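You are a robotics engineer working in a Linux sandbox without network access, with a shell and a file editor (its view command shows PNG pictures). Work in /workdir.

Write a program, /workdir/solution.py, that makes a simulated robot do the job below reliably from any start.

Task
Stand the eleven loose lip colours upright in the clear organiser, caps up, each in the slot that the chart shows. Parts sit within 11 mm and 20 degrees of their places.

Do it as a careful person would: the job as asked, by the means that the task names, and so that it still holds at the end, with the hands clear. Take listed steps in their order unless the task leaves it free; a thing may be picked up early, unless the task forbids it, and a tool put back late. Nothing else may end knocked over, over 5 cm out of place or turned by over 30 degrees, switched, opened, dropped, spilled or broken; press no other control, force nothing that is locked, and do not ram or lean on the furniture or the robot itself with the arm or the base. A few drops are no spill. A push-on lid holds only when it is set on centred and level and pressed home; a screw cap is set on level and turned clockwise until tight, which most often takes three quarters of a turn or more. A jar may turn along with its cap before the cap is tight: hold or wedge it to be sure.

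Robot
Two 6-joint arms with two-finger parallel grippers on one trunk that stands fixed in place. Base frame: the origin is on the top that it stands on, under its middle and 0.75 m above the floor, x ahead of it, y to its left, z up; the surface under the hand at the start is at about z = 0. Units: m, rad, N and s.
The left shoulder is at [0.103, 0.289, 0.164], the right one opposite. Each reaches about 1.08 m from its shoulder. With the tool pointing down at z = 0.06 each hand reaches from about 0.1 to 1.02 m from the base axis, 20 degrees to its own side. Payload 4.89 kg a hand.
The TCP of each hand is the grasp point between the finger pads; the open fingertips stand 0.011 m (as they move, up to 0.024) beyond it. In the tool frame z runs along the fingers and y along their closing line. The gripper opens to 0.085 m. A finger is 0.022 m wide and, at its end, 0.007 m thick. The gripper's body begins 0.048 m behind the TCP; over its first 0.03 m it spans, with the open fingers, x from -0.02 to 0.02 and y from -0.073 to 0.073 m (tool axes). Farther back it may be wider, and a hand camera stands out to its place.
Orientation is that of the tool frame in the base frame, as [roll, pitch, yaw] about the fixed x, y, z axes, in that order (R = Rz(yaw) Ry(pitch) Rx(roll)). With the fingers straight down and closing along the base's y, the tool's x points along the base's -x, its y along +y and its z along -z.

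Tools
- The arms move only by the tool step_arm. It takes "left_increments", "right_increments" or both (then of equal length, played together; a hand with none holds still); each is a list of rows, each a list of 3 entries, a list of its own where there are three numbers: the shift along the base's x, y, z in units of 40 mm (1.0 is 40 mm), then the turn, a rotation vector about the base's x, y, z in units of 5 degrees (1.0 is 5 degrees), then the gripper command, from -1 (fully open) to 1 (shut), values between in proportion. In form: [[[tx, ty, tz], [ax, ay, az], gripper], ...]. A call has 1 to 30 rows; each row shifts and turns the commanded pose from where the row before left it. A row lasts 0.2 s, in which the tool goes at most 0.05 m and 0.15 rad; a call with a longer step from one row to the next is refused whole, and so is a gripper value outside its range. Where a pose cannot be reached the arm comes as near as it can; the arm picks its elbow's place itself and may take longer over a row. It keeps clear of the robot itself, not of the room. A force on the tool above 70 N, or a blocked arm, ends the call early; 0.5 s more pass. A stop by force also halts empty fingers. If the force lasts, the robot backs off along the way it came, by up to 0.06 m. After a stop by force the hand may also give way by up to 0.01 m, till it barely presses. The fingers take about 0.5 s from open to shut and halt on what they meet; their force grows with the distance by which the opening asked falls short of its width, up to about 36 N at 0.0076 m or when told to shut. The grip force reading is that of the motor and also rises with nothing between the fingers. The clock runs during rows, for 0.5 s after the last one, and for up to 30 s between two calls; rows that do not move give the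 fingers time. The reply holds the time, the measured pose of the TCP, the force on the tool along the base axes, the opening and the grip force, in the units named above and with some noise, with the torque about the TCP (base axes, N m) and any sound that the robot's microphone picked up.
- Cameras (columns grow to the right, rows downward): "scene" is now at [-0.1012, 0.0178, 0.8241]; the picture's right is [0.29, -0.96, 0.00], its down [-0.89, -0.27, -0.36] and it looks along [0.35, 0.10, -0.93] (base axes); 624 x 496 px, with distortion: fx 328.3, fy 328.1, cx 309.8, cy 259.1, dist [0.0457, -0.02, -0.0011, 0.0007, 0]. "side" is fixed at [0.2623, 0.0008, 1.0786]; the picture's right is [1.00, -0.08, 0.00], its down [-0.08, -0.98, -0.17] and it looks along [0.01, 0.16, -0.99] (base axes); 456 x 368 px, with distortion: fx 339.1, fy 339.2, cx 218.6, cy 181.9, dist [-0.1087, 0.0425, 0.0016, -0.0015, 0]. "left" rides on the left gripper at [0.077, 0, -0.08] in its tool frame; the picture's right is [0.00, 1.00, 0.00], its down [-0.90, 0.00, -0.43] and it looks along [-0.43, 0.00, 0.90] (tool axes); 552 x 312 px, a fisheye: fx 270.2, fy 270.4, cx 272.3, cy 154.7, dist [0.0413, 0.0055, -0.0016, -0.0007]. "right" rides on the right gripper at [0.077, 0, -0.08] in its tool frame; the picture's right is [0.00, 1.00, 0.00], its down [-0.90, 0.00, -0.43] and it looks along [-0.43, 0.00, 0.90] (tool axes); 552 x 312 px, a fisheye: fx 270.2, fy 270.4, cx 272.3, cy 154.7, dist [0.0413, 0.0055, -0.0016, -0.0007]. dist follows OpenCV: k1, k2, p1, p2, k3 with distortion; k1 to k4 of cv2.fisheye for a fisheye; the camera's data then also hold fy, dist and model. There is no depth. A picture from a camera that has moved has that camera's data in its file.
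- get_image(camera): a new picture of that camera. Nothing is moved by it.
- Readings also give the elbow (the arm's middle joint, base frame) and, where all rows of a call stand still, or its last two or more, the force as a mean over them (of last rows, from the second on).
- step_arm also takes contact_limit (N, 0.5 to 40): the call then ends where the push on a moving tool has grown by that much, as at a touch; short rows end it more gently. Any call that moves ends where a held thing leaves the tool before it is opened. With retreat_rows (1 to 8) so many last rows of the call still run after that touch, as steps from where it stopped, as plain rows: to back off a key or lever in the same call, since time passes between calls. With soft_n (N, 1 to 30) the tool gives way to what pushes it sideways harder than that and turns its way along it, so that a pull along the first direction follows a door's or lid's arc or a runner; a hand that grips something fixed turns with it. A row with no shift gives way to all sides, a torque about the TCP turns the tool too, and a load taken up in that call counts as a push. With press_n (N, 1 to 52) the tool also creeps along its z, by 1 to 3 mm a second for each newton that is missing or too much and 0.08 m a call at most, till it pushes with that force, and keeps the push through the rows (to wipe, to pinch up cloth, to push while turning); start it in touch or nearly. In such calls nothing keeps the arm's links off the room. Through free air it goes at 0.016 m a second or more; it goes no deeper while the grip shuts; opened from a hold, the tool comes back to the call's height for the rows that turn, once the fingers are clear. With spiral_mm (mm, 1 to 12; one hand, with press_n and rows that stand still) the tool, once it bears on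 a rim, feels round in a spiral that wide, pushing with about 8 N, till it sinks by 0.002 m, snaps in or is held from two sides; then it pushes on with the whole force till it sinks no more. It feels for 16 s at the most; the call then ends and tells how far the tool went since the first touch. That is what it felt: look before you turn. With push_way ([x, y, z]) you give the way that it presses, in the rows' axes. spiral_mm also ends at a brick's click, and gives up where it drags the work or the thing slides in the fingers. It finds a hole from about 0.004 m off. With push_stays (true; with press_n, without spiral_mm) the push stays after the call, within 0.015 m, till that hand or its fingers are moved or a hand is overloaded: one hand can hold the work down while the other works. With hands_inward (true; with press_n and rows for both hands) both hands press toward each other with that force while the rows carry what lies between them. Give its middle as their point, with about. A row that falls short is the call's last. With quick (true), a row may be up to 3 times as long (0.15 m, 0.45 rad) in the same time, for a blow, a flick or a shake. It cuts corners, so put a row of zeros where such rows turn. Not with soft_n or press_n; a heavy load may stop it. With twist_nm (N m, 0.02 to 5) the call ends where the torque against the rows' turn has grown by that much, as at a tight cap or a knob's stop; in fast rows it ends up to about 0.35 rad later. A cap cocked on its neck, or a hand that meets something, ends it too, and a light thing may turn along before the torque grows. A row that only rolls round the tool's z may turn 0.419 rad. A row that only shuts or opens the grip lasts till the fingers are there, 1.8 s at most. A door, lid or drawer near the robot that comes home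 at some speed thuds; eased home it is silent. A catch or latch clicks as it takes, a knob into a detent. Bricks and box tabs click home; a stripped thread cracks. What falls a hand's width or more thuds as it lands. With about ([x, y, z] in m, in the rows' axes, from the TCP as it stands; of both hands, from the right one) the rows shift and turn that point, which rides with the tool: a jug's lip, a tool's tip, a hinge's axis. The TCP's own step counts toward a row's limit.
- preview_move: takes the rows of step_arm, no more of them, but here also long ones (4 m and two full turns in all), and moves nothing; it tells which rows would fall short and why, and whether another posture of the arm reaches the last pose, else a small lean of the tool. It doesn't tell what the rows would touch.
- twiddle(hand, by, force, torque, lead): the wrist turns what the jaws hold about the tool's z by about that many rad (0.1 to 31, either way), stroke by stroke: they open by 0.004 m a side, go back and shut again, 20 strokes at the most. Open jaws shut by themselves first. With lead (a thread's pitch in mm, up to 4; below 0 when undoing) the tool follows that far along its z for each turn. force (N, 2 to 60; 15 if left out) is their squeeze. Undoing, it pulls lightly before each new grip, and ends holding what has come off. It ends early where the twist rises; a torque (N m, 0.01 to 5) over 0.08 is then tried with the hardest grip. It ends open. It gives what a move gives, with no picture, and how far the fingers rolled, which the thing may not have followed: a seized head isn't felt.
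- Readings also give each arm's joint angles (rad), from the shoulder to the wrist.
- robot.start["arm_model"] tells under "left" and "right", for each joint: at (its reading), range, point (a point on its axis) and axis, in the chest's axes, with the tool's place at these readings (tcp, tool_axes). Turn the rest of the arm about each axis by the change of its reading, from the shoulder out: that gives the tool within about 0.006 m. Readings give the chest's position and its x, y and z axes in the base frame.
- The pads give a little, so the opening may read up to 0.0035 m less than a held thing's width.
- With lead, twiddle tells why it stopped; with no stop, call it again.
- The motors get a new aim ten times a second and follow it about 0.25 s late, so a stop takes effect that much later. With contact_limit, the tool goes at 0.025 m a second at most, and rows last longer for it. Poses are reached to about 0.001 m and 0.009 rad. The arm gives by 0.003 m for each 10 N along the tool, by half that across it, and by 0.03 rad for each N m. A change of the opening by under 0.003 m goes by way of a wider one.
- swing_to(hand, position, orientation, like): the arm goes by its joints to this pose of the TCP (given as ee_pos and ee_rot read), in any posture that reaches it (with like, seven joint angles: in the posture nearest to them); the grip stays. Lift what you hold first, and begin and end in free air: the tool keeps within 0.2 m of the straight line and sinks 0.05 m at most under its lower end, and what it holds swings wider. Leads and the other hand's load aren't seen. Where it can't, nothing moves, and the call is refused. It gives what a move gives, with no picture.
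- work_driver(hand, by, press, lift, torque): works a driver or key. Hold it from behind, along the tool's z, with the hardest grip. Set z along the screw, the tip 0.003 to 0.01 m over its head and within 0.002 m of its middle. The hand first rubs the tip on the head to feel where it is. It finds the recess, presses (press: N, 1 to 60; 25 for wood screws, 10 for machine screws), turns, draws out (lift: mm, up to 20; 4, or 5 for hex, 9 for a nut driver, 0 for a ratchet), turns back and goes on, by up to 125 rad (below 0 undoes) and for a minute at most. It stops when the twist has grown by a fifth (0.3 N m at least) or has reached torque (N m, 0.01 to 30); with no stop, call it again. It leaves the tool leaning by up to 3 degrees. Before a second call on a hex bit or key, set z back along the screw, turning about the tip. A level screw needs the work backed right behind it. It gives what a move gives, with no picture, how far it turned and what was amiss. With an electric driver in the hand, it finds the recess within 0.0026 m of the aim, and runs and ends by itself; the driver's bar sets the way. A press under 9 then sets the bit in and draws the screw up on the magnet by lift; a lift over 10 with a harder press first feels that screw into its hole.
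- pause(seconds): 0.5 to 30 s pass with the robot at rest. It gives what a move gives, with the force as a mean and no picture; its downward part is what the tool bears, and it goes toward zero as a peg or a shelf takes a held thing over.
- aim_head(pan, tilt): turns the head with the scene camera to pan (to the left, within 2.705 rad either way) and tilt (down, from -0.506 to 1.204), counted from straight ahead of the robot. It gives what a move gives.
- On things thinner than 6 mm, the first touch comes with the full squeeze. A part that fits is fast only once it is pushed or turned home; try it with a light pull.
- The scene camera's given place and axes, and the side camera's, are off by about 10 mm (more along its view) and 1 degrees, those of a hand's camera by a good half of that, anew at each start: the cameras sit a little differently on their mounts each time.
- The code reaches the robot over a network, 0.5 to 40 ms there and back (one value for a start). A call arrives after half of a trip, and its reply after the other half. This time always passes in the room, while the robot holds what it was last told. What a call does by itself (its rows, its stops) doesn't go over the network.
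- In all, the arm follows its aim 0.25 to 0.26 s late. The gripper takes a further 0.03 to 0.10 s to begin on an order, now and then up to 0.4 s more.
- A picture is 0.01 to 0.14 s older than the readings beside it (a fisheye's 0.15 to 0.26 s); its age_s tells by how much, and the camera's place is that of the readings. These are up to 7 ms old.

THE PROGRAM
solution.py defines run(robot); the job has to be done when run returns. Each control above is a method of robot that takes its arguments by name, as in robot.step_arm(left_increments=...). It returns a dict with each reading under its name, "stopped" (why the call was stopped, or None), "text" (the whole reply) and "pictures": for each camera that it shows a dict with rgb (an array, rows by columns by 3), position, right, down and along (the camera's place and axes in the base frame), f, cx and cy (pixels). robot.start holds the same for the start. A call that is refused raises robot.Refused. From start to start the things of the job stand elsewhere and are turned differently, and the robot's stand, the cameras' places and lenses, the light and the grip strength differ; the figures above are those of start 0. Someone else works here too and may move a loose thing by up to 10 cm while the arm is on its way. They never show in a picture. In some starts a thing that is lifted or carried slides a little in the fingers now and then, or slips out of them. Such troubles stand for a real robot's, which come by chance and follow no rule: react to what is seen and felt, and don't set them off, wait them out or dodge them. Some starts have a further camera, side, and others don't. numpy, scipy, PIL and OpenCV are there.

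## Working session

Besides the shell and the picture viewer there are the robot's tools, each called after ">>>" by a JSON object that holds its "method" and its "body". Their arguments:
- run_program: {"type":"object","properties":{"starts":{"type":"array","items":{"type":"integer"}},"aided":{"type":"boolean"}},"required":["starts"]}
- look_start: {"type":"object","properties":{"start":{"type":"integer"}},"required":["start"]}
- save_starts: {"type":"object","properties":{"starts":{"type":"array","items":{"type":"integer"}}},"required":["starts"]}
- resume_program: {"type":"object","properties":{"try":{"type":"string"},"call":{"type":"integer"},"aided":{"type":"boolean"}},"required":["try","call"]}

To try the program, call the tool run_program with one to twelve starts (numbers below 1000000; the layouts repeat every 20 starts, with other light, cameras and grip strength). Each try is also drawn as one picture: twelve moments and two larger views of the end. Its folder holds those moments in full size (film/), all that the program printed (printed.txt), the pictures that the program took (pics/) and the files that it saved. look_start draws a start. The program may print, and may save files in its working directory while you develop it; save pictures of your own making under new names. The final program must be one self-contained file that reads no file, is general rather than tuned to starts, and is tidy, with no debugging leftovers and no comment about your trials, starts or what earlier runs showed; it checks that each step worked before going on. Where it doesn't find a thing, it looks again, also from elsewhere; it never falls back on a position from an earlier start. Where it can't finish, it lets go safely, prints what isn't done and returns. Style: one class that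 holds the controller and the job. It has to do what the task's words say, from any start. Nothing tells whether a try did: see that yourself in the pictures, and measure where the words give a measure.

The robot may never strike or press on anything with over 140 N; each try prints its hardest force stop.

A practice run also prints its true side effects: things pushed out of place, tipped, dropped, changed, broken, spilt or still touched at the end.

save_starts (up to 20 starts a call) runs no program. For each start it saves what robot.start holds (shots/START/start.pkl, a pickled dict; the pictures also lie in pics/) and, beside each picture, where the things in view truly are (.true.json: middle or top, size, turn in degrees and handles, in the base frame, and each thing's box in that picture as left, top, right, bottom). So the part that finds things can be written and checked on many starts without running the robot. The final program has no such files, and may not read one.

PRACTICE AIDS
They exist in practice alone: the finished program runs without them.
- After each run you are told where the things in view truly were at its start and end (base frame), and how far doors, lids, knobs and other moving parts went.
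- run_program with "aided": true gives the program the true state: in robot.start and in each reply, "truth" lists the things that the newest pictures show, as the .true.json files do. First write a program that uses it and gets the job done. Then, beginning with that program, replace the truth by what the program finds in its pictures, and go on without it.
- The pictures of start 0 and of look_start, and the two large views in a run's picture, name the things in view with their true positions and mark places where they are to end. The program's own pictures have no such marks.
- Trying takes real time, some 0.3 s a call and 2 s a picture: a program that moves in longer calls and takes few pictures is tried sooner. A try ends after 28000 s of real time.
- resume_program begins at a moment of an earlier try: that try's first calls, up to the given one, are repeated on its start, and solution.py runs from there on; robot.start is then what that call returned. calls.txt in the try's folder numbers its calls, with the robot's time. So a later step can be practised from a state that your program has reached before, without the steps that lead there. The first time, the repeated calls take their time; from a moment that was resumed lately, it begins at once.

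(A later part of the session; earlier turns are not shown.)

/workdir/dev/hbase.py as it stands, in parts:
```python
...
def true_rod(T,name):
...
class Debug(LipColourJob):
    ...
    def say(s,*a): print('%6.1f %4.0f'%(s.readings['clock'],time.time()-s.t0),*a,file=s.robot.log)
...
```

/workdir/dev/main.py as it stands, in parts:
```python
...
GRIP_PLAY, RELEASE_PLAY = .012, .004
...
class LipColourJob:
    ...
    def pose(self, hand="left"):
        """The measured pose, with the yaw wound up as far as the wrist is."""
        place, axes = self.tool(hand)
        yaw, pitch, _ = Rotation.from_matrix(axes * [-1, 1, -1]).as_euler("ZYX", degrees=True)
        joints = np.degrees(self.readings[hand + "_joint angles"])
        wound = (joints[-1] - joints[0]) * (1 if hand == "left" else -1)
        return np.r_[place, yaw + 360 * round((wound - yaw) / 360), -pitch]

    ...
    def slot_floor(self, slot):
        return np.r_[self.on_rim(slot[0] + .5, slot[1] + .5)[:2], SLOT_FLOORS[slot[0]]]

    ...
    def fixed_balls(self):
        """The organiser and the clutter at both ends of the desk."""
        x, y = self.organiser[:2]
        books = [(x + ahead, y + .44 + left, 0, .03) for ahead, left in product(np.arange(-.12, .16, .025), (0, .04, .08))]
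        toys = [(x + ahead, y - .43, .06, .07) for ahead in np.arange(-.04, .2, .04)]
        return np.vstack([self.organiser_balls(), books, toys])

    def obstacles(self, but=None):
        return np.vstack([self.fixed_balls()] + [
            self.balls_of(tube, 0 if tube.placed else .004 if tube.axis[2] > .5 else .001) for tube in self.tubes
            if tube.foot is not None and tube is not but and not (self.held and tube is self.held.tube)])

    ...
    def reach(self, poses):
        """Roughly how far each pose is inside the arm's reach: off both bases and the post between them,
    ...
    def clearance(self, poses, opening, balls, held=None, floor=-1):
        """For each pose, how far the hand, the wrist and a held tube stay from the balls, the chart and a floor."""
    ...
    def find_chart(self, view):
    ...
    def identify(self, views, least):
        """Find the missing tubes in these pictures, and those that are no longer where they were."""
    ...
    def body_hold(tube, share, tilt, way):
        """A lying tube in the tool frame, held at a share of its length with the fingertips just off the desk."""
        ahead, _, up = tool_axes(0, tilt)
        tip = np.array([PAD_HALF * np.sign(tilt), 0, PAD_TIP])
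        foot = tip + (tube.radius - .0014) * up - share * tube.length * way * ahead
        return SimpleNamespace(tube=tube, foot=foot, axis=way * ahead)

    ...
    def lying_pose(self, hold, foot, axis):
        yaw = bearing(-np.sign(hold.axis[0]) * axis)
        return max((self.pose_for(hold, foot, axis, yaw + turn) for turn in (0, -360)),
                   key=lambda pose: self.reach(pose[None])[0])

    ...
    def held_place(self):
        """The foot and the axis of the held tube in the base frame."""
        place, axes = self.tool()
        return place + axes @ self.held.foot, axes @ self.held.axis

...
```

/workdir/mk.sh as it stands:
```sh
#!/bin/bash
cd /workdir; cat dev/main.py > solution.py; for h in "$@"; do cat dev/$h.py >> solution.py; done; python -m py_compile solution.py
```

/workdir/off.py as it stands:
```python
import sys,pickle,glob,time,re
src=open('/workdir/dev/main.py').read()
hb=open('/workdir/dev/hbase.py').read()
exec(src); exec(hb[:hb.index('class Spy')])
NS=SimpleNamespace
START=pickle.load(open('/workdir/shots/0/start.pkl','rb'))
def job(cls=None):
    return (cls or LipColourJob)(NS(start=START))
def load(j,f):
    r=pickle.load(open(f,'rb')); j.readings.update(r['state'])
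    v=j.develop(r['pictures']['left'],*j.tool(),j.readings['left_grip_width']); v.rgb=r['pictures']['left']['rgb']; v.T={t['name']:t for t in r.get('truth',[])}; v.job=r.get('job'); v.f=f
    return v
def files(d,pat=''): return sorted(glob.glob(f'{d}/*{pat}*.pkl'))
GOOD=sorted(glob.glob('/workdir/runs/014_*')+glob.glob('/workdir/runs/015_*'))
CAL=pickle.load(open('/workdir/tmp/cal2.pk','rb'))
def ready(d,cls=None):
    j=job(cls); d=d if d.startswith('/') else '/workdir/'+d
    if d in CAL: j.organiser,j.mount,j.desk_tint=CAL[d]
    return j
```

```bash
cd /workdir && sed -n 420,780p dev/main.py
```

```text
    def eye(self, view, mount=None):
        mount = self.mount if mount is None else mount
        return view.origin + view.axes @ mount[:3], view.axes @ Rotation.from_rotvec(mount[3:]).as_matrix()

    def project(self, view, points, mount=None):
        origin, axes = self.eye(view, mount)
        local = (points - origin) @ axes
        radius = np.hypot(local[..., 0], local[..., 1]) + 1e-12
        angle = np.arctan2(radius, local[..., 2])
        bent = angle * np.polyval(np.r_[view.distortion[::-1], 1], angle * angle)
        return local[..., :2] * (bent / radius)[..., None] * view.focal + view.centre

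    def rays(self, view, pixels):
        flat = cv2.fisheye.undistortPoints(((pixels - view.centre) / view.focal)[None], np.eye(3), view.distortion)
        return unit(np.insert(flat[0], 2, 1, 1) @ self.eye(view)[1].T)

    @staticmethod
    def viewpoint(target, yaw, tilt, distance):
        """The pose that shows a point just ahead of the fingers."""
        return np.r_[target - tool_axes(yaw, tilt) @ (CAMERA + distance * SIGHT), yaw, tilt]

    def look_at(self, target, yaw, tilt, distance):
        """Look at a point, from farther off where there is no room; None if the arm cannot get there."""
        for further in (0, .03, .07):
            pose = self.viewpoint(target, yaw, tilt, distance + further)
            if self.room([pose], self.finger_gap(), self.obstacles(), self.held, self.headroom)[0] > .005:
                return self.look() if self.travel(pose) else None
        return None

    # ------------------------------------------------------------------ the organiser and the chart

    def find_panel(self, views, drawing, lead, step, height, lean, xs, ys, yaws):
        """Find a leaning panel by its bright lines. The drawing has a layer for the level lines and one for
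        the rising lines, and begins `lead` pixels below the base line. Gives a score and x, y, yaw, rise."""
        slack, sideways = int(.012 / np.sin(np.radians(lean)) / step), int((ys[1] - ys[0]) / 2 / step)
        across = (np.arange(drawing.shape[1] + 2 * sideways) - sideways - (drawing.shape[1] - 1) / 2) * step
        along = (np.arange(drawing.shape[0] + 2 * slack) - slack - lead) * step
        best = (-np.inf, None)
        for yaw, x in product(yaws, xs):
            left = heading(yaw + 90)
            rising = heading(yaw) * np.cos(np.radians(lean)) + UP * np.sin(np.radians(lean))
            origin = np.array([x, np.mean(ys), height])
            points = origin + across[None, :, None] * left + along[:, None, None] * rising
            total = weight = 0
            for view in views:
                pixels = self.project(view, points)
                grey, valid = sample(view.grey, pixels), sample(view.valid, pixels)[..., None]
                smooth = cv2.blur(grey, (7, 1)), cv2.blur(grey, (1, 7))
                ridges = np.dstack([layer - np.maximum(np.roll(layer, 2, axis), np.roll(layer, -2, axis))
                                    for axis, layer in enumerate(smooth)])
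                total, weight = total + valid * np.clip(ridges / .05, 0, 1), weight + valid
            scores = cv2.matchTemplate(total / np.maximum(weight, 1), drawing, cv2.TM_CCORR)
            i, j = np.unravel_index(scores.argmax(), scores.shape)
            if scores[i, j] > best[0]:
                found = origin + (j - sideways) * step * left + (i - slack) * step * rising
                best = scores[i, j], np.array([found[0], found[1], yaw, found[2] - height])
        return best

    @staticmethod
    def line_drawing(level, rising, inside):
        """Lines count for a panel inside its outline, and against it where they run on outside."""
        lines = np.dstack([level, rising]) * np.where(inside, 1, -.5)[..., None]
        return (lines / lines[lines > 0].sum()).astype(np.float32)

    def find_rim(self, views, xs, ys, yaws):
        step, lean = .0015, np.degrees(np.arctan(RIM_RISE))
        column, row = np.meshgrid(np.arange(-73, 74) * step / PITCH[1],
                                  np.arange(-24, 42) * step * np.cos(np.radians(lean)) / PITCH[0])
        drawing = self.line_drawing(*[np.exp(-((k - np.round(k)) / .05) ** 2) for k in (row, column)],
                                    (np.abs(column) < 3.15) & (row > -.15))
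        return self.find_panel(views, drawing, 24, step, FRONT_RIM, lean, xs, ys, yaws)

    def find_rim_near(self, view, guess, reach):
        return self.find_rim([view], guess[0] + np.arange(-reach, reach + 1e-6, .008),
                             (guess[1] - reach, guess[1] + reach), guess[2] + np.arange(-4.5, 5, 1.5))[1]

    def rim_points(self, organiser, ahead=0):
        """Points on the walls' tops round the two free rows, each moved `ahead` along its wall."""
        spots = np.array([.25, .5, .75]) + ahead
        grid = [(i, j + k) for i, j, k in product(range(3), range(6), spots)]
        grid += [(i + k, j) for i, j, k in product(range(2), range(7), spots)]
        return self.on_rim(*np.array(grid).T, organiser)

    def rim_profiles(self, view, organiser, mount, reach):
        """The brightness across the expected walls, in quarter pixels, and how sharply it bends."""
        pixels = self.project(view, self.rim_points(organiser), mount)
        along = unit(self.project(view, self.rim_points(organiser, .01), mount) - pixels)
        normal = along[:, ::-1] * [1, -1]
        patch = (pixels[:, None, None] + np.arange(-reach - 3, reach + 3.01, .25)[:, None, None] * normal[:, None, None]
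                 + np.arange(-2, 3)[:, None] * along[:, None, None])
        grey = map_coordinates(view.grey, [patch[..., 1], patch[..., 0]], order=3, mode="nearest").mean(2)
        return pixels, normal, grey, grey[:, 12:-12] - (grey[:, 4:-20] + grey[:, 20:-4]) / 2

    def rim_marks(self, view, organiser, mount, reach):
        """Where the bright walls truly cross the picture near the expected points."""
        pixels, normal, grey, bend = self.rim_profiles(view, organiser, mount, reach)
        ridge = grey[:, 12:-12] - np.maximum(grey[:, :-24], grey[:, 24:])
        best = np.where(ridge > ridge.max(1, keepdims=True) / 2, bend, -9).argmax(1)
        found = (ridge.max(1) > .025) & (best > 0) & (best < 8 * reach) & (sample(view.valid, pixels[None])[0] > .99)
        return pixels + (best / 4 - reach)[:, None] * normal, normal, found

    def best_columns(self, views, organiser, mount):
        """The grid also fits when it is whole columns off: take the shift that has walls all over."""
        choices = [np.r_[self.on_rim(0, column, organiser)[:2], organiser[2:]] for column in range(1, 6)]
        walls = [np.mean([np.minimum(np.abs(self.rim_profiles(view, choice, mount, 1)[3]).max(1), .04)
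                          for view in views]) for choice in choices]
        return max(walls) / .04, choices[np.argmax(walls)]

    def fit_organiser(self, views):
        """Fit the organiser's pose and the camera's mount together; first tells whether the fit is sound."""
        marks = [self.rim_marks(view, self.find_rim_near(view, self.organiser, .016), self.mount, 4) for view in views]

        def errors(x):
            points = self.rim_points(np.r_[x[:3], 0])
            return np.concatenate([((self.project(view, points, x[3:]) - pixels) * normal).sum(1)[found]
                                   for view, (pixels, normal, found) in zip(views, marks)] + [x[3:] / .02])

        x = np.r_[self.organiser[:3], self.mount]
        for loss, reach in (("soft_l1", 4), ("soft_l1", 3), ("cauchy", 2), ("cauchy", 2), ("cauchy", 2)):
            x = least_squares(errors, x, loss=loss, f_scale=.4, x_scale=[1, 1, 500, 1, 1, 1, 5, 5, 5]).x
            walls, organiser = self.best_columns(views, np.r_[x[:3], 0], x[3:])
            x[:3] = organiser[:3]
            marks = [self.rim_marks(view, np.r_[x[:3], 0], x[3:], reach) for view in views]
        agreeing = (np.abs(errors(x)[:-6]) < .8).sum() / sum(len(found) for _, _, found in marks)
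        return agreeing > .6 and walls > .91, organiser, x[3:]

    def locate_organiser(self, views):
        score, self.organiser = self.find_rim(views, np.arange(.2, .46, .012), (-.35, .15), np.arange(-12, 13, 3))
        if score < .12:
            raise RuntimeError("the organiser was not found")
        for swing in (0, 12, -12):
            above = self.look_at(self.on_rim(1.2, 3), swing, -5, .26)
            if above is None:
                continue
            self.organiser = self.find_rim_near(above, self.organiser, .04) * [1, 1, 1, 0]
            close = [self.look_at(self.on_rim(1.2, 3), yaw + swing, tilt, .21)
                     for yaw, tilt in ((-50, 28), (0, 42), (50, 28))]
            close = [above] + [view for view in close if view]
            sound, organiser, mount = self.fit_organiser(close)
            if sound and len(close) > 2:
                self.organiser, self.mount = organiser, mount
                return above
        raise RuntimeError("the organiser's slots could not be measured")

    def find_chart(self, view):
        step = .002
        column, height = np.meshgrid(np.arange(-85, 86) * step / CHART_CELL, np.arange(25, 185) * step)
        inside = (np.abs(column) < 2.5) & np.any([(height > low) & (height < high) for low, high in CHART_ROWS], 0)
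        drawing = self.line_drawing(0 * column, np.exp(-((column - np.round(column)) / .04) ** 2), inside)
        x, y = self.organiser[:2]
        return self.find_panel([view], drawing, -25, step, 0, CHART_LEAN, x + np.arange(.1, .18, .005),
                               (y - .05, y + .35), np.arange(-10, 11, 2))

    def chart_slots(self, view, chart):
        """Give each tube the cell whose drawing is most like it; tells the worst misfit and the slots."""
        x, y, yaw, rise = chart
        rising = heading(yaw) * np.cos(np.radians(CHART_LEAN)) + UP * np.sin(np.radians(CHART_LEAN))
        across, heights = np.meshgrid([-.018, -.015, -.002, 0, .002, .015, .018], CHART_HEIGHTS)
        slots, drawn = list(product(range(2), range(6))), []
        for row, column in slots:
            pixels = self.project(view, [x, y, rise] + (CHART_ROWS[row][0] + heights)[..., None] * rising
                                  + ((2.5 - column) * CHART_CELL + across)[..., None] * heading(yaw + 90))
            tone = sample(view.raw, pixels)
            tone = tone[:, 2:5].mean(1) - np.median(tone[:, [0, 1, 5, 6]], 1)
            drawn.append(tone.reshape(2, -1, 3).mean(1).ravel() + 1 - sample(view.valid, pixels).min())
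        weights = np.tile([.5, 1, 1], 2)
        misfits = cdist(weights * ([DRAWINGS[tube.name] for tube in self.tubes] + [[0] * 6]), weights * drawn)
        tubes, cells = linear_sum_assignment(misfits ** 2)
        return misfits[tubes, cells].max(), [slots[cell] for cell in cells]

    def read_chart(self):
        for ahead, left, tilt in ((0, .16, 48), (0, .1, 54), (-.02, .22, 54), (-.03, .14, 42)):
            if not self.travel(np.r_[self.organiser[:2] + [ahead, left], .33, 0, tilt]):
                continue
            view = self.look()
            found = self.find_chart(view)[1]
            charts = [found + np.r_[cells * CHART_CELL * heading(found[2] + 90), 0] for cells in (0, 1, -1)]
            (misfit, slots), chart = min(((self.chart_slots(view, chart), chart) for chart in charts),
                                         key=lambda entry: entry[0][0])
            if misfit < .28:
                self.chart = chart
                for tube, slot in zip(self.tubes, slots):
                    tube.slot = slot
                return
        raise RuntimeError("the chart could not be read")

    # ------------------------------------------------------------------ finding tubes

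    def probe(self, view, tube, feet, axes):
        """For places of a tube: a function that reads the picture at points along, across and on top of it,
        how far the tube points at the camera, and the camera's distance."""
        sight = self.eye(view)[0] - feet - axes * tube.length / 2
        facing = (unit(sight) * axes).sum(1)
        toward = unit(unit(sight) - axes * facing[:, None])
        frames = np.stack([axes, np.cross(axes, toward), toward], 1)

        def read(along, across, height):
            local = np.stack(np.broadcast_arrays(along, across, height), -1)
            pixels = self.project(view, feet[:, None] + local.reshape(len(local), -1, 3) @ frames)
            shape = (len(feet),) + local.shape[1:-1]
            return sample(view.tone, pixels).reshape(shape + (3,)), sample(view.valid, pixels).reshape(shape)

        return read, facing, np.linalg.norm(sight, axis=1)

    def match(self, view, tube, feet, axes, gap):
        """How well a tube at each of these places explains a picture, and how much that picture counts.
        Its bands must have their tones and edges, and the steps between them must be there."""
        read, facing, distance = self.probe(view, tube, feet, axes)
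        logs = total = seen = 0
        for low, high, width, *wanted in tube.bands:
            count, inner = int(np.clip((high - low) / (4 * gap), 2, 9)), min(gap, .3 * width)
            across = np.array([-1, -1, 0, 1, 1]) * width / 2 + np.array([-1, 1, 0, -1, 1]) * inner
            tone, valid = read(low + (high - low) * (np.arange(count)[None, :, None] + .5) / count, across,
                               np.sqrt(np.maximum(width ** 2 / 4 - across ** 2, 0)))
            valid = valid[..., 1:4].min(2)
            edges = np.sqrt(contrast(tone[:, :, [0, 4]] - tone[:, :, [1, 3]]).prod(2))
            score = (likeness(tone[:, :, 1:4].mean(2), np.array(wanted)) * (.25 + .75 * edges) * valid).sum(1)
            weight = valid.mean(1) * np.sqrt(high - low)
            logs, total = logs + weight * np.log(score / (valid.sum(1) + 1e-6) + .02), total + weight
            seen = seen + valid.mean(1) * (high - low) / (tube.bands[:, 1] - tube.bands[:, 0]).sum()
        sideways = np.sqrt(np.maximum(1 - facing ** 2, 0))
        joints = np.r_[tube.bands[:, 0], tube.bands[-1, 1]][:, None, None]
        radii = np.r_[tube.bands[:, 2], tube.bands[-1, 2]][:, None, None] / 2
        outline = np.ones((len(feet),) + radii.shape)
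        outline[facing < 0, 0] = outline[facing > 0, -1] = -1
        tone, valid = read(joints + (gap / np.maximum(sideways, .3))[:, None, None, None] * [[-1], [1]],
                           radii * [-.45, 0, .45], radii * [.85, .95, .85] * outline)
        steps = np.diff(np.pad(tube.bands[:, 3:], ((1, 1), (0, 0))), axis=0) * [.3, 1, 1]
        found = np.diff(tone.mean(3), axis=2)[:, :, 0] * [.3, 1, 1]
        there = np.maximum((found * steps).sum(2) / ((steps ** 2).sum(1) + 1e-6), 0)
        weights = np.maximum(contrast(steps / [.3, 1, 1]) ** 2, np.r_[.15, np.zeros(len(steps) - 2), .15])
        ends = np.where(valid.min((2, 3)) > .99, 1.5 * there / (there + .5), .5) @ weights / weights.sum()
        return (np.exp(logs / (total + 1e-9)) * (.5 + .5 * np.minimum(ends, 1)),
                np.clip((seen - .45) / .45, 0, 1) * np.clip((sideways - .15) / .35, 0, 1) * (.2 / distance) ** 2)

    def rate(self, views, tube, feet, axes, gap=.001):
        scores, weights = np.array([self.match(view, tube, feet, axes, gap) for view in views]).transpose(1, 0, 2)
        return (scores * weights).sum(0) / np.maximum(weights.sum(0), .3)

    def refine(self, views, tube, foot, axis, shifts, swings=(), steps=(.002, .001, .0005, .00025)):
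        """Climb to the best match by shifting the tube, and swinging its ends, along the directions given."""
        moves = np.array(list(product((0, -1, 1), repeat=len(shifts) + len(swings))), float)
        moves = np.vstack([moves, np.outer([2, -2, 4, -4], np.eye(moves.shape[1])[0])])
        shift, swing = moves[:, :len(shifts)] @ shifts, moves[:, len(shifts):] @ np.reshape(swings, (-1, 3))
        half = tube.length / 2
        for step in steps:
            for _ in range(8):
                axes = unit(half * axis + step * swing)
                feet = foot + half * (axis - axes) + step * shift
                scores = self.rate(views, tube, feet, axes, max(.001, 1.2 * step))
                foot, axis = feet[scores.argmax()], axes[scores.argmax()]
                if scores.argmax() == 0:
                    break
        return SimpleNamespace(score=scores.max(), foot=foot, axis=axis, middle=foot + half * axis)

    def refine_on_desk(self, views, tube, foot, axis, **options):
        if axis[2] > .5:
            return self.refine(views, tube, foot * [1, 1, 0], UP, np.eye(3)[:2], **options)
        side = np.cross(UP, axis)
        return self.refine(views, tube, np.r_[foot[:2], tube.radius], axis, [axis, side], [side], **options)

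    def seam_strength(self, view, tube, sighting):
        """How plainly a line crosses the tube where the seam under its cap should be."""
        read = self.probe(view, tube, sighting.foot[None], sighting.axis[None])[0]
        across = tube.radius * np.linspace(-.6, .6, 7)
        along = tube.seam + np.arange(-.004, .0041, .0005)[None, :, None]
        grey = read(along, across, np.sqrt(tube.radius ** 2 - across ** 2))[0][0, :, :, 0].mean(1)
        return np.abs(grey[3:-3] - (grey[:-6] + grey[6:]) / 2).max()

    def on_open_desk(self, points):
        """Whether points are on the part of the desk where loose tubes can be."""
        ahead, left = (points[:, :2] - self.organiser[:2]).T
        from_base = np.hypot(points[:, 0] - self.base[0], np.abs(points[:, 1]) - self.base[1])
        return ((ahead > -.38) & (ahead < .14) & (np.abs(left - .02) < .4) & (from_base > .11)
                & ((ahead < 0) | (np.abs(left) > 3 * PITCH[1])))

    def sightings(self, views, tube):
        """The places, lying or standing, where the pictures may show a tube; the best comes first."""
        low, high, _, *key = max(tube.bands, key=lambda band: np.hypot(*band[4:]) + max(-band[3] - 1, 0))
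        turns, along = [grid.ravel() for grid in np.meshgrid(np.arange(0, 360, 6), np.arange(low + .002, high, .005))]
        rough = []
        for view in views:
            like = cv2.GaussianBlur((likeness(view.tone, np.array(key)) * view.valid).astype(np.float32), (0, 0), 2.5)
            peaks = np.argwhere((like == cv2.dilate(like, np.ones((15, 15)))) & (like > .15))
            if not len(peaks):
                continue
            origin, rays = self.eye(view)[0], self.rays(view, peaks[np.argsort(-like[tuple(peaks.T)]), ::-1])
            rays = rays[rays[:, 2] < -.3]
            drops = -rays / rays[:, 2:]
            for drop in drops[self.on_open_desk(origin + drops * (origin[2] - .02))][:12]:
                lying = origin + drop * (origin[2] - tube.radius) - along[:, None] * heading(turns)
                standing = (origin + drop * (origin[2] - np.arange(low, high + .004, .003)[:, None])) * [1, 1, 0]
                for feet, axes in ((lying, heading(turns)), (standing, np.tile(UP, (len(standing), 1)))):
                    best = self.rate([view], tube, feet, axes, .0025).argmax()
                    rough.append((feet[best], axes[best]))
        found = []
        if rough:
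            feet, axes = np.array(rough).transpose(1, 0, 2)
            scores = self.rate(views, tube, feet, axes, .0025) * self.on_open_desk(feet + axes * tube.length / 2)
            while len(found) < 8 and scores.max() > .06:
                foot, axis = feet[scores.argmax()], axes[scores.argmax()]
                found.append(self.refine_on_desk(views, tube, foot, axis, steps=(.002, .001)))
                for foot, axis in ((foot, axis), (found[-1].foot, found[-1].axis)):
                    scores[(np.linalg.norm(feet - foot, axis=1) < .015) & (axes @ axis > .96)] = 0
        return sorted(found, key=lambda sighting: -sighting.score)

    def unobstructed(self, view):
        """The picture without the fingers and the organiser."""
        view = copy(view)
        self.mask_fingers(view)
        balls = [self.organiser_balls()] + [self.balls_of(tube) for tube in self.tubes if tube.placed]
        self.hide(view, np.vstack(balls)[:, :3])
        return view

    @staticmethod
    def overlap(tube, place, other, other_place):
        lines = [where.foot + np.linspace(which.radius, which.length - which.radius, 20)[:, None] * where.axis
                 for which, where in ((tube, place), (other, other_place))]
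        return cdist(*lines).min() < .6 * (tube.radius + other.radius)

    def is_gone(self, views, tube):
        in_sight = sum(self.match(view, tube, tube.foot[None], tube.axis[None], .001)[1][0] for view in views) > .4
        return in_sight and self.refine_on_desk(views, tube, tube.foot, tube.axis, steps=(.002, .001)).score < .25

    def identify(self, views, least):
        """Find the missing tubes in these pictures, and those that are no longer where they were."""
        views = [self.unobstructed(view) for view in views]
        loose = [tube for tube in self.tubes if not tube.placed]
        sought = [tube for tube in loose if tube.foot is None or self.is_gone(views, tube)]
        known = [tube for tube in loose if not any(tube is other for other in sought)]
        places, best = [], {}
        for row, tube in enumerate(sought):
            for seen in self.sightings(views, tube):
                if (seen.score < least or any(self.overlap(tube, seen, other, other) for other in known)
                        or any(np.linalg.norm(seen.middle - middle) < .015 for middle in tube.ruled_out)):
                    continue
                column = next((k for k, place in enumerate(places) if self.overlap(tube, seen, *place)), len(places))
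                if column == len(places):
                    places.append((tube, seen))
                best.setdefault((row, column), seen)
        scores = np.zeros((len(sought), len(places)))
        for cell, seen in best.items():
            scores[cell] = seen.score
        for cell in zip(*linear_sum_assignment(-scores)):
            if cell in best:
                sought[cell[0]].foot, sought[cell[0]].axis = best[cell].foot, best[cell].axis

    def missing(self):
        return [tube for tube in self.tubes if tube.foot is None]

    def search(self, views=()):
        """Look over the desk, nearest places first, until no tube is missing."""
        views, self.headroom = list(views), HIGH_HEADROOM
        spots = sorted((np.r_[self.organiser[:2] + spot, 0] for spot in SEARCH_SPOTS),
                       key=lambda spot: np.linalg.norm(spot - self.tool()[0]))
        try:
            for spot in spots:
                if not self.missing():
                    return
                view = self.look_at(spot, 0, -15, .27) or self.look_at(spot, 0, -35, .3)
```

```bash
cd /workdir && sed -n 780,1090p dev/main.py
```

```text
                view = self.look_at(spot, 0, -15, .27) or self.look_at(spot, 0, -35, .3)
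                if view:
                    views.append(view)
                    self.identify(views, .3)
            self.identify(views, .22)
            for tube in self.missing():
                tube.ruled_out = []
        finally:
            self.headroom = LOW_HEADROOM

    def close_views(self, tube):
        """One picture from above for a lying tube; two from different sides for a standing one."""
        middle, views, sides = tube.foot + tube.axis * tube.length / 2, [], []
        if tube.axis[2] > .5:
            angles = [(yaw, tilt) for tilt in (45, 15) for yaw in (-40, 40, 0, 80, -80, 115, -125)]
        else:
            angles = [tuple(pose[3:]) for pose in self.cap_grips(tube)[:1] + self.body_grips(tube)[:6]]
            angles += [(0, -20), (-60, -40), (0, -45), (-120, 0)]
        for yaw, tilt in dict.fromkeys(angles):
            view = self.look_at(middle, yaw, tilt, .19) if all(abs(yaw - side) > 35 for side in sides) else None
            if view:
                views, sides = views + [view], sides + [yaw]
                if len(views) > (tube.axis[2] > .5):
                    break
        return views

    def inspect(self, tube):
        """Measure a tube from close by, following it if it has moved, and make sure which end is its cap."""
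        for _ in range(3):
            middle, standing = tube.foot + tube.axis * tube.length / 2, tube.axis[2] > .5
            views = self.close_views(tube)
            if not views:
                raise RuntimeError(f"the {tube.name} cannot be seen from close by")
            tube.foot, ruled_out, tube.ruled_out = None, tube.ruled_out, []
            self.identify(views, .3)
            tube.ruled_out = ruled_out
            if tube.foot is None:
                tube.ruled_out.append(middle)
                raise RuntimeError(f"the {tube.name} is not where it was")
            seen = self.refine_on_desk(views, tube, tube.foot, tube.axis)
            if seen.axis[2] < .5:
                turned = self.refine_on_desk(views, tube, seen.foot + tube.length * seen.axis, -seen.axis)
                if turned.score > .7 * seen.score:
                    seen = max(seen, turned, key=lambda place: self.seam_strength(views[0], tube, place))
            tube.foot, tube.axis = seen.foot, seen.axis
            if np.linalg.norm(seen.middle - middle) < .025 and (seen.axis[2] > .5) == standing:
                return
        raise RuntimeError(f"the {tube.name} does not keep still")

    # ------------------------------------------------------------------ gripping

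    @staticmethod
    def cap_hold(tube):
        """A tube in the tool frame, at 45 degrees, with the pads' corners just below its top and past its axis."""
        axis, forward = unit(np.array([-1., 0, -1])), unit(np.array([-1., 0, 1]))
        foot = PAD_CORNER - min(.007, tube.radius - .001) * forward - (tube.length - .008) * axis
        return SimpleNamespace(tube=tube, foot=foot, axis=axis)

    @staticmethod
    def body_hold(tube, share, tilt, way):
        """A lying tube in the tool frame, held at a share of its length with the fingertips just off the desk."""
        ahead, _, up = tool_axes(0, tilt)
        tip = np.array([PAD_HALF * np.sign(tilt), 0, PAD_TIP])
        foot = tip + (tube.radius - .0014) * up - share * tube.length * way * ahead
        return SimpleNamespace(tube=tube, foot=foot, axis=way * ahead)

    @staticmethod
    def pose_for(hold, foot, axis, yaw):
        """The pose at this yaw in which a held tube lies along the axis given."""
        tilt = np.degrees(np.arctan2(-hold.axis[0], -hold.axis[2]) - np.arctan2(axis @ heading(yaw), axis[2]))
        length = hold.tube.length
        return np.r_[foot + length * axis - tool_axes(yaw, tilt) @ (hold.foot + length * hold.axis), yaw, tilt]

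    def lying_pose(self, hold, foot, axis):
        yaw = bearing(-np.sign(hold.axis[0]) * axis)
        return max((self.pose_for(hold, foot, axis, yaw + turn) for turn in (0, -360)),
                   key=lambda pose: self.reach(pose[None])[0])

    def best_grips(self, tube, poses, costs):
        """The poses at which the open hand has room, the roomiest and cheapest first."""
        room = self.room(poses, 2 * tube.radius + GRIP_PLAY, self.obstacles(but=tube))
        order = np.argsort(np.array(costs) + 3 * np.exp(-room.clip(-.01) / .002))
        return [poses[k] for k in order if room[k] > .001]

    def cap_grips(self, tube):
        hold = self.cap_hold(tube)
        if tube.axis[2] > .5:
            yaws = np.arange(-185, 130, 15)
            poses = np.array([self.pose_for(hold, tube.foot, tube.axis, yaw) for yaw in yaws])
            return self.best_grips(tube, poses, np.abs(yaws + 20) / 100 + np.exp(-self.reach(poses).clip(0) / .02))
        if not 30 < bearing(tube.axis) < 125:
            return []
        return self.best_grips(tube, [self.lying_pose(hold, tube.foot, tube.axis)], [0])

    def body_grips(self, tube):
        styles = list(product((.5, .35, .65, .2, .8, .08, .92), (0, -20, 20, -40, 40), (-1, 1)))
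        poses = np.array([self.lying_pose(self.body_hold(tube, *style), tube.foot, tube.axis) for style in styles])
        costs = [4 * abs(share - .5) + abs(tilt) / 40 for share, tilt, _ in styles]
        return self.best_grips(tube, poses,
                               costs + np.abs(poses[:, 3] + 40) / 200 + np.exp(-self.reach(poses).clip(0) / .01))

    def take(self, tube, poses):
        """Grip a tube at the first of these poses that the arm can get to; tells whether there was one."""
        for pose in poses[:8]:
            retreat = -.035 * tool_axes(*pose[3:])[:, 2] if tube.axis[2] > .5 else .026 * UP
            if self.travel(shifted(pose, retreat), then=[pose]):
                break
        else:
            return False
        if not self.slide((pose[:3] + .25 * retreat - self.tool()[0], .005), contact_limit=3):
            self.slide((pose[:3] - self.tool()[0], .003), contact_limit=3)
        if np.linalg.norm(pose[:3] - self.tool()[0]) < .003:
            self.set_opening(0)
            if self.has(tube):
                place, axes = self.tool()
                self.held = SimpleNamespace(tube=tube, foot=(tube.foot - place) @ axes * [1, 0, 1],
                                            axis=unit(tube.axis @ axes * [1, 0, 1]))
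                tube.placed = False
                return True
            self.set_opening(2 * tube.radius + GRIP_PLAY)
        self.slide((retreat, CAREFUL))
        raise RuntimeError(f"the fingers did not get hold of the {tube.name}")

    def held_place(self):
        """The foot and the axis of the held tube in the base frame."""
        place, axes = self.tool()
        return place + axes @ self.held.foot, axes @ self.held.axis

    def let_go(self, play, retreat):
        tube, self.held = self.held.tube, None
        self.set_opening(2 * tube.radius + play)
        self.slide((.5 * retreat, .005), (.5 * retreat, CAREFUL))

    def lay_down(self):
        """Lay the held tube on a free part of the desk, turned so that its cap can be taken."""
        tube, balls = self.held.tube, self.obstacles()
        places = [(np.r_[self.organiser[:2] + spot, tube.radius] - tube.length / 2 * heading(turn), heading(turn))
                  for spot, turn in product(STAGES, (75, 90, 55))]
        poses = [self.lying_pose(self.held, *place) for place in places]
        opening = 2 * tube.radius + GRIP_PLAY
        here = self.room(poses, opening, balls, self.held)
        then = self.room([self.lying_pose(self.cap_hold(tube), *place) for place in places], opening, balls)
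        order = np.argsort(-np.minimum(here, .02) - np.minimum(then, .012), kind="stable")
        for k in [k for k in order if here[k] > .004][:8]:
            if self.travel(shifted(poses[k], .03 * UP), then=[poses[k]]):
                break
        else:
            raise RuntimeError(f"there is no place to lay the {tube.name} down")
        if not self.slide((poses[k][:3] + .004 * UP - self.tool()[0], .004), contact_limit=2):
            self.slide((-.007 * UP, FEELING), contact_limit=2)
        tube.foot, tube.axis = places[k]
        self.let_go(GRIP_PLAY, .03 * UP)

    # ------------------------------------------------------------------ filling the slots

    def seats(self, hold):
        return np.array([self.pose_for(hold, self.slot_floor(hold.tube.slot), UP, yaw) for yaw in SEAT_YAWS])

    def seat_room(self, seats, tube, balls):
        """The room that the hand has at each seat, on its way down to it and as it lets go and backs off."""
        back = -tool_axes(seats[:, 3], seats[:, 4])[:, :, 2]
        shifts = [0 * back] + [way * length for way in (back, 0 * back + UP) for length in (.012, .03)]
        poses = np.vstack([seats + np.pad(shift, ((0, 0), (0, 2))) for shift in shifts])
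        return self.room(poses, 2 * tube.radius + RELEASE_PLAY, balls).reshape(len(shifts), -1).min(0)

    def plan_order(self):
        """The order that leaves the fingers most room between the tubes, with standing ones early."""
        filled = [self.tube_balls(self.slot_floor(tube.slot), UP, tube.radius, tube.length) for tube in self.tubes]
        rooms = []
        for tube in self.tubes:
            seats = self.seats(self.cap_hold(tube))
            rooms.append(np.array([self.seat_room(seats, tube, balls) for balls in filled + [self.fixed_balls()]]))
            rooms[-1][-1, self.reach(seats) < .025] = -.01
        standing = {k for k, tube in enumerate(self.tubes) if tube.foot is not None and tube.axis[2] > .5}

        @lru_cache(maxsize=None)
        def best(done):
            choices = []
            for k in set(range(len(self.tubes))) - done:
                cost, rest = best(done | {k})
                room = rooms[k][[*done, -1]].min(0).max()
                choices.append((cost + np.exp(-room / .002) + .05 * len(standing - done - {k}), (k,) + rest))
            return min(choices, default=(0, ()))

        self.tubes = [self.tubes[k] for k in best(frozenset())[1]]

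    def entries(self):
        """Ways into the held tube's slot, best first: a pose in the open, one over the slot, and the seat."""
        tube, balls = self.held.tube, self.obstacles()
        seats = self.seats(self.held)
        room = self.seat_room(seats, tube, balls)
        rise = self.on_rim(tube.slot[0] + 1, 0)[2] + .005 - SLOT_FLOORS[tube.slot[0]]
        cost = np.exp(-room.clip(-.01) / .003) + .3 * np.exp(-self.reach(seats).clip(0) / .02)
        for k in [k for k in np.argsort(cost + np.abs(SEAT_YAWS + 20) / 2000) if room[k] > -.001][:8]:
            over = shifted(seats[k], rise * UP)
            shifts = [.04 * heading(way) for way in (180, 135, -135, 90, -90)] + list(np.arange(1, 8)[:, None] * .015 * UP)
            for shift in shifts:
                way = self.subdivide([shifted(over, shift), over], .004, 4)
                gaps = self.room(way, 2 * tube.radius, balls, self.held)
                if gaps[0] > .008 and gaps.min() > min(gaps[-1], .004) - .001:
                    yield way[0], over, seats[k], room[k]
                    break

    def foot_to(self, point, step, **options):
        return self.slide((point - self.held_place()[0], step), **options)

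    def lower_into_slot(self):
        """Feel the held tube down to its slot's floor; where it meets a wall, try a little to the side."""
        slot = self.held.tube.slot
        floor, front, back = self.slot_floor(slot), self.on_rim(slot[0], 0)[2], self.on_rim(slot[0] + 1, 0)[2]
        aim, sideways = floor * [1, 1, 0], iter((1, -2, 3, -4, 2, 0, 0))
        for _ in range(7):
            for _ in range(4):
                if np.linalg.norm((self.held_place()[0] - aim)[:2]) < .0004:
                    break
                self.foot_to(aim + (back + .004) * UP, CAREFUL)
            for height, step in ((back - .003, .002), (front - .003, .002), (floor[2] + .003, .003), (-.006, FEELING)):
                if self.foot_to(aim + height * UP, step, contact_limit=2.5):
                    break
            height = self.held_place()[0][2]
            if height < front - .006:
                return
            self.slide(((back + .004 - height) * UP, .005))
            if front + .002 < height < back - .002:
                aim = aim + .0012 * next(sideways) * heading(self.organiser[2] + 90)
            else:
                aim = aim + .0012 * np.sign(front + back - 2 * height) * heading(self.organiser[2])
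        raise RuntimeError(f"the {self.held.tube.name} does not go into its slot")

    def insert(self):
        tube = self.held.tube
        for gate, over, seat, room in self.entries():
            if self.travel(gate, then=[over, seat]):
                break
        else:
            raise RuntimeError(f"there is no way to the slot of the {tube.name}")
        self.check_hold(self.look())
        self.move([over], CAREFUL)
        self.lower_into_slot()
        tube.foot, tube.axis, tube.placed = self.slot_floor(tube.slot), UP, True
        self.let_go(RELEASE_PLAY + 2 * np.clip(room - .002, 0, .004), -.05 * self.tool()[1][:, 2])
        self.check_slot(self.look(), tube)

    def check_hold(self, view):
        pass

    def check_slot(self, view, tube):
        pass

    # ------------------------------------------------------------------ the job

    def clear_the_view(self):
        """Draw both hands back from the desk and swing the right arm round behind the robot."""
        for hand in ("right", "left"):
            path = [np.array([.36, self.pose(hand)[1], .4, 0, 0])]
            if hand == "right":
                path += list(np.array([[.36, -.42, .36, 0, 0], [.27, -.68, .33, -30, 0], [.06, -.75, .3, -60, 0],
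                                       [-.15, -.71, .3, -90, 0], [-.38, -.7, .3, -90, 0]]))
            self.move(path, hand=hand)

    def take_stock(self):
        """Find the organiser, read the chart and find the loose tubes."""
        views = []
        for y in (.17, -.03, -.23):
            self.move([np.array([.28, y, .23, 0, -12])])
            views.append(self.look())
        views.append(self.locate_organiser(views))
        self.read_chart()
        views += filter(None, [self.look_at(np.r_[self.organiser[:2] + SEARCH_SPOTS[3], 0], 0, -5, .3)])
        self.identify(views, .25)
        self.search(views)
        self.plan_order()

    def put_away(self, tube):
        self.opening["left"] = 2 * tube.radius + GRIP_PLAY
        for _ in range(3):
            self.inspect(tube)
            if self.take(tube, self.cap_grips(tube)):
                return self.insert()
            if tube.axis[2] > .5 or not self.take(tube, self.body_grips(tube)):
                break
            self.lay_down()
        raise RuntimeError(f"the fingers have no room at the {tube.name}")

    def run(self):
        self.clear_the_view()
        self.take_stock()
        while True:
            waiting = [tube for tube in self.tubes if not tube.placed and tube.failures < 4]
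            if not waiting:
                break
            tube = min(waiting, key=lambda tube: tube.failures // 2)
            try:
                if self.held:
                    self.lay_down()
                if tube.foot is None:
                    self.search()
                if tube.foot is None:
                    raise RuntimeError(f"the {tube.name} was not found")
                self.put_away(tube)
            except RuntimeError as trouble:
                print("Trouble:", trouble)
                tube.failures += 1


def run(robot):
    LipColourJob(robot).run()
```

```bash
cd /workdir && cat > dev/hrun.py <<'EOF'
import traceback
def err(job,tube,foot=None,axis=None):
    t=true_rod(job.robot.fresh,tube.name)
    if t is None: return 'no truth'
    if foot is None: foot,axis=tube.foot,tube.axis
    if foot is None: return 'missing; true %s %s'%(np.round(t[0],3),np.round(t[1],2))
    return 'err foot %s top %s'%(np.round((foot-t[0])*1e3,1),np.round((foot+axis*tube.length-t[0]-t[1]*tube.length)*1e3,1))
class Run(Debug):
    def inspect(s,tube):
        s.tag=tube.name.split()[0]
        try: super().inspect(tube)
        finally: s.say('inspect',tube.name,None if tube.foot is None else (np.round(tube.foot,3),np.round(tube.axis,2)),err(s,tube))
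    def take(s,tube,poses):
        s.say('take',tube.name,len(poses)); r=super().take(tube,poses)
        s.say('  took',r,np.round(s.pose(),3).tolist(),'w %.4f'%s.readings['left_grip_width']); return r
    def lay_down(s):
        super().lay_down(); s.say('  laid',np.round(s.pose(),3).tolist())
    def lower_into_slot(s):
        try: super().lower_into_slot()
        finally:
            if s.held:
                f,a=s.held_place(); s.say('  lowered',np.round(s.pose(),3).tolist(),'foot off',np.round((f-s.slot_floor(s.held.tube.slot))*1e3,1),'axis',np.round(a,3),'F',s.readings['left_contact_force'])
    def check_hold(s,*a):
        if s.held: s.say('  hold before',err(s,s.held.tube,*s.held_place()))
        r=super().check_hold(*a)
        if s.held: s.say('  hold after',r,err(s,s.held.tube,*s.held_place()))
        return r
    def check_slot(s,view,tube):
        s.say('  placed',tube.name,err(s,tube)); return super().check_slot(view,tube)
    def plan_order(s):
        super().plan_order(); s.say('order',[t.name.split()[0] for t in s.tubes])
        for t in s.tubes:
            tr=true_rod(s.robot.T,t.name); s.say('   ',t.name,t.slot,None if t.foot is None or tr is None else np.round((t.foot-tr[0])*1e3,1))
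    def route(s,goal,then=()):
        r=super().route(goal,then)
        if not r: s.say('   no route',np.round(goal,3).tolist())
        return r
    def put_away(s,tube):
        try: super().put_away(tube)
        except RuntimeError as e: s.say('TROUBLE',e); raise
def run(robot):
    j=Run(robot)
    try: j.run()
    except Exception: j.say(traceback.format_exc()); print(traceback.format_exc()[-600:])
    j.say('end; previews',j.robot.np); print('clock',j.readings['clock'],'real',round(time.time()-j.t0))
EOF
./mk.sh hbase hrun && cat t.py | head -50
```

```text
from off import *
np.set_printoptions(linewidth=250,precision=1,suppress=True)
for d in (GOOD[0],GOOD[3],GOOD[7]):
    j=ready(d); F=files(d); V=[load(j,f) for f in F[:4]+[F[9]]]; v=load(j,F[8]); j.chart=j.find_chart(v)[1]
    for t,s in zip(j.tubes,[(0,5),(0,0),(0,2),(0,1),(1,5),(1,4),(1,3),(1,2),(1,1),(1,0),(0,4)]): t.slot=s
    t0=time.time(); j.identify(V,.25); t1=time.time(); j.plan_order(); print(d[-7:],j.organiser,[t.name for t in j.missing()],'%.1f %.1f'%(t1-t0,time.time()-t1))
    for t in j.tubes:
        t0=time.time(); g=j.cap_grips(t) if t.axis[2]>.5 else j.body_grips(t); j.held=j.cap_hold(t); e=next(j.entries(),None); j.held=None
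        print('  %-7s'%t.name.split()[0],len(g),g[0][3:] if g else None,e and ('yaw',e[2][3],'room %.1f'%(e[3]*1e3),(e[0]-e[1])[:3]*1e3,'reach %.3f'%j.reach(e[0][None])[0]),'%.1f'%(time.time()-t0))
        t.foot,t.axis,t.placed=j.slot_floor(t.slot),UP,True
```

```bash
cd /workdir && cat > t2.py <<'EOF'
from off import *
np.set_printoptions(linewidth=250,precision=3,suppress=True)
d=GOOD[0]
j=ready(d); F=files(d); V=[load(j,f) for f in F[:4]+[F[9]]]; v=load(j,F[8]); j.chart=j.find_chart(v)[1]
j.identify(V,.25)
print(j.organiser,j.base)
for t in j.tubes: print(t.name,t.foot,t.axis)
t=[t for t in j.tubes if 'yellow' in t.name][0]
styles = list(product((.5, .35, .65, .2, .8), (0, -20, 20, -40, 40), (-1, 1)))
poses = np.array([j.lying_pose(j.body_hold(t, *s), t.foot, t.axis) for s in styles])
r=j.reach(poses); c=j.clearance(poses,2*t.radius+GRIP_PLAY,j.obstacles(but=t)); c2=j.clearance(poses,2*t.radius+GRIP_PLAY,j.fixed_balls())
for s,p,a,b,cc in zip(styles,poses,r,c,c2): print(s,p[3:],'%.3f %.4f %.4f'%(a,b,cc))
EOF
python t2.py
```

```text
[ 0.336 -0.115  0.507  0.   ] [0.06 0.42 0.  ]
red and white lipstick [0.365 0.253 0.   ] [0. 0. 1.]
black lipstick [ 0.285 -0.027  0.   ] [0. 0. 1.]
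yellow gloss [0.272 0.211 0.011] [-1.  0.  0.]
pale pink gloss [ 0.305 -0.186  0.009] [-0.983  0.183  0.   ]
lilac gloss [ 0.309 -0.259  0.009] [-0.998 -0.063  0.   ]
grey gloss [0.258 0.023 0.009] [-0.995 -0.105  0.   ]
rose gloss [0.28  0.172 0.006] [-1.     0.021  0.   ]
mauve gloss [0.28  0.09  0.007] [-0.974 -0.227  0.   ]
coral gloss [ 0.314 -0.228  0.007] [-0.989  0.145  0.   ]
nude gloss [ 0.3   -0.129  0.006] [-0.995  0.105  0.   ]
cherry gloss [ 0.309 -0.07   0.007] [-0.996  0.085  0.   ]
(0.5, 0, -1) [-0.  0.] 0.029 -0.0008 0.0300
(0.5, 0, 1) [-180.    0.] 0.022 -0.0008 0.0300
(0.5, -20, -1) [ -0. -20.] 0.080 -0.0004 0.0300
(0.5, -20, 1) [-180.  -20.] -0.020 -0.0004 0.0300
(0.5, 20, -1) [-0. 20.] -0.020 -0.0004 0.0300
(0.5, 20, 1) [-180.   20.] 0.011 -0.0004 0.0300
(0.5, -40, -1) [ -0. -40.] 0.125 -0.0004 0.0282
(0.5, -40, 1) [-180.  -40.] -0.059 -0.0003 0.0300
(0.5, 40, -1) [-0. 40.] -0.059 -0.0003 0.0300
(0.5, 40, 1) [-180.   40.] 0.004 -0.0070 0.0282
(0.35, 0, -1) [-0.  0.] 0.037 -0.0005 0.0300
(0.35, 0, 1) [-180.    0.] 0.020 -0.0005 0.0300
(0.35, -20, -1) [ -0. -20.] 0.090 -0.0002 0.0300
(0.35, -20, 1) [-180.  -20.] -0.014 -0.0000 0.0300
(0.35, 20, -1) [-0. 20.] -0.014 -0.0000 0.0300
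(0.35, 20, 1) [-180.   20.] 0.010 -0.0002 0.0300
(0.35, -40, -1) [ -0. -40.] 0.136 -0.0070 0.0276
(0.35, -40, 1) [-180.  -40.] -0.059 -0.0002 0.0300
(0.35, 40, -1) [-0. 40.] -0.059 -0.0002 0.0300
(0.35, 40, 1) [-180.   40.] 0.004 -0.0120 0.0276
(0.65, 0, -1) [-0.  0.] 0.021 -0.0010 0.0300
(0.65, 0, 1) [-180.    0.] 0.021 -0.0010 0.0300
(0.65, -20, -1) [ -0. -20.] 0.070 -0.0006 0.0300
(0.65, -20, 1) [-180.  -20.] -0.024 -0.0007 0.0300
(0.65, 20, -1) [-0. 20.] -0.024 -0.0007 0.0300
(0.65, 20, 1) [-180.   20.] 0.012 -0.0006 0.0300
(0.65, -40, -1) [ -0. -40.] 0.115 -0.0007 0.0276
(0.65, -40, 1) [-180.  -40.] -0.060 -0.0005 0.0300
(0.65, 40, -1) [-0. 40.] -0.060 -0.0005 0.0300
(0.65, 40, 1) [-180.   40.] 0.005 -0.0007 0.0276
(0.2, 0, -1) [-0.  0.] 0.045 -0.0002 0.0300
(0.2, 0, 1) [-180.    0.] 0.018 -0.0002 0.0300
(0.2, -20, -1) [ -0. -20.] 0.099 0.0001 0.0300
(0.2, -20, 1) [-180.  -20.] -0.009 0.0002 0.0300
(0.2, 20, -1) [-0. 20.] -0.009 0.0002 0.0300
(0.2, 20, 1) [-180.   20.] 0.009 0.0001 0.0300
(0.2, -40, -1) [ -0. -40.] 0.146 -0.0120 0.0282
(0.2, -40, 1) [-180.  -40.] -0.057 0.0001 0.0277
(0.2, 40, -1) [-0. 40.] -0.057 0.0001 0.0277
(0.2, 40, 1) [-180.   40.] 0.003 -0.0120 0.0282
(0.8, 0, -1) [-0.  0.] 0.014 -0.0012 0.0300
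(0.8, 0, 1) [-180.    0.] 0.014 -0.0012 0.0300
(0.8, -20, -1) [ -0. -20.] 0.061 -0.0009 0.0300
(0.8, -20, 1) [-180.  -20.] -0.028 -0.0007 0.0300
(0.8, 20, -1) [-0. 20.] -0.028 -0.0007 0.0300
(0.8, 20, 1) [-180.   20.] 0.014 -0.0009 0.0300
(0.8, -40, -1) [ -0. -40.] 0.104 -0.0008 0.0282
(0.8, -40, 1) [-180.  -40.] -0.059 -0.0010 0.0300
(0.8, 40, -1) [-0. 40.] -0.059 -0.0010 0.0300
(0.8, 40, 1) [-180.   40.] 0.006 -0.0008 0.0282
```

>>> {"method": "run_program", "body": {"starts": [1], "aided": true}}

```text
start 1: the program ran to its end; ended at 402 s after 1305 calls; force stops 1, the hardest at 70 N; side effects: gloss yellow is still touched; gloss yellow/cap is still touched; picture: runs/017_start1/film.png
truly, at the start (base frame, m): slim nude lip gloss middle [0.222, -0.071, 0.007], turned -90.0 degrees; coral lip gloss middle [0.205, -0.154, 0.007], turned -89.0 degrees; spare mauve lip gloss middle [0.219, 0.124, 0.008], turned -85.0 degrees; rose lip gloss middle [0.186, 0.223, 0.007], turned -106.0 degrees; grey lip gloss middle [0.265, 0.084, 0.008], turned -92.0 degrees; lilac lip gloss middle [0.225, -0.202, 0.008], turned -95.0 degrees; black lipstick middle [0.169, 0.028, 0.014], turned 179.0 degrees; blush pink lip gloss middle [0.232, -0.114, 0.009], turned -92.0 degrees; yellow lip gloss middle [0.173, 0.282, 0.011], turned -82.0 degrees; spare cherry lip gloss middle [0.192, -0.027, 0.008], turned -94.0 degrees; red and white lipstick middle [0.296, 0.16, 0.015], turned -29.0 degrees; grey-blue click pen button middle [0.548, 0.376, 0.168], slid to -0.0 (shut 0.0, open 0.005); white and lime pen button middle [0.564, 0.363, 0.166], slid to -0.0 (shut 0.0, open 0.005); mint pen cap middle [0.516, 0.371, 0.13], turned -59.0 degrees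; green-capped pen cap middle [0.502, 0.342, 0.123], turned -59.0 degrees; grey-capped pen cap middle [0.507, 0.326, 0.119], turned -59.0 degrees
truly, at the end (base frame, m): slim nude lip gloss middle [0.222, -0.071, 0.007], turned -90.0 degrees; coral lip gloss middle [0.205, -0.154, 0.007], turned -89.0 degrees; spare mauve lip gloss middle [0.219, 0.124, 0.008], turned -85.0 degrees; rose lip gloss middle [0.186, 0.223, 0.007], turned -106.0 degrees; grey lip gloss middle [0.265, 0.084, 0.008], turned -92.0 degrees; lilac lip gloss middle [0.225, -0.202, 0.008], turned -95.0 degrees; black lipstick middle [0.169, 0.028, 0.014], turned 179.0 degrees; blush pink lip gloss middle [0.232, -0.114, 0.009], turned -92.0 degrees; yellow lip gloss middle [0.174, 0.296, 0.011], turned -82.0 degrees; spare cherry lip gloss middle [0.192, -0.027, 0.008], turned -94.0 degrees; red and white lipstick middle [0.301, -0.13, 0.018], turned -69.0 degrees; yellow lip gloss wand middle [0.153, 0.294, 0.011], turned -82.0 degrees; rose lip gloss wand middle [0.164, 0.229, 0.007], turned -106.0 degrees; spare mauve lip gloss wand middle [0.195, 0.122, 0.008], turned -85.0 degrees; lower puzzle magazine middle [0.293, 0.469, 0.002], turned -87.0 degrees; colourful sticker magazine middle [0.301, 0.465, 0.006], turned -87.0 degrees
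truly, parts that move: grey-blue click pen button slides from 0 (shut) to 5 (open) mm: -0 at the start, -0 to -0 on the way, -0 at the end; white and lime pen button slides from 0 (shut) to 5 (open) mm: -0 at the start, -0 to -0 on the way, -0 at the end
Trouble: the fingers did not get hold of the yellow gloss
Trouble: the left arm did not get where it was sent
Trouble: there is no place to lay the yellow gloss down
Trouble: there is no place to lay the yellow gloss down
Trouble: there is no place to lay the yellow gloss down
Trouble: there is no place to lay the yellow gloss down
Trouble: there is no place to lay the yellow gloss down
Trouble: there is no place to lay the yellow gloss down
Trouble: there is no place to lay the yellow gloss down
Trouble: there is no place to lay the yellow gloss down
Trouble: there is no place to lay the yellow gloss down
Trouble: there is no place to lay the yellow gloss down
Trouble: there is no place to lay the yellow gloss down
Trouble: there is no place to lay the yellow gloss down
Trouble: there is no place to lay the yellow gloss down
Trouble: there is no place to lay the yellow gloss down
Trouble: there is no place to lay the yellow gloss down
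Trouble: there is no place to lay the yellow gloss down
Trouble: there is no place to lay the yellow gloss down
Trouble: there is no place to lay the yellow gloss down
Trouble: there is no place to lay the yellow gloss down
Trouble: there is no place to lay the yellow gloss down
Trouble: there is no place to lay the yellow gloss down
Trouble: there is no place to lay the yellow gloss down
Trouble: there is no place to lay the yellow gloss down
Trouble: there is no place to lay the yellow gloss down
Trouble: there is no place to lay the yellow gloss down
Trouble: there is no place to lay the yellow gloss down
Trouble: there is no place to lay the yellow gloss down
Trouble: there is no place to lay the yellow gloss down
Trouble: there is no place to lay the yellow gloss down
Trouble: there is no place to lay the yellow gloss down
Trouble: there is no place to lay the yellow gloss down
Trouble: there is no place to lay the yellow gloss down
Trouble: there is no place to lay the yellow gloss down
Trouble: there is no place to lay the yellow gloss down
Trouble: there is no place to lay the yellow gloss down
Trouble: there is no place to lay the yellow gloss down
Trouble: there is no place to lay the yellow gloss down
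Trouble: there is no place to lay the yellow gloss down
clock 150.4 real 1665
```

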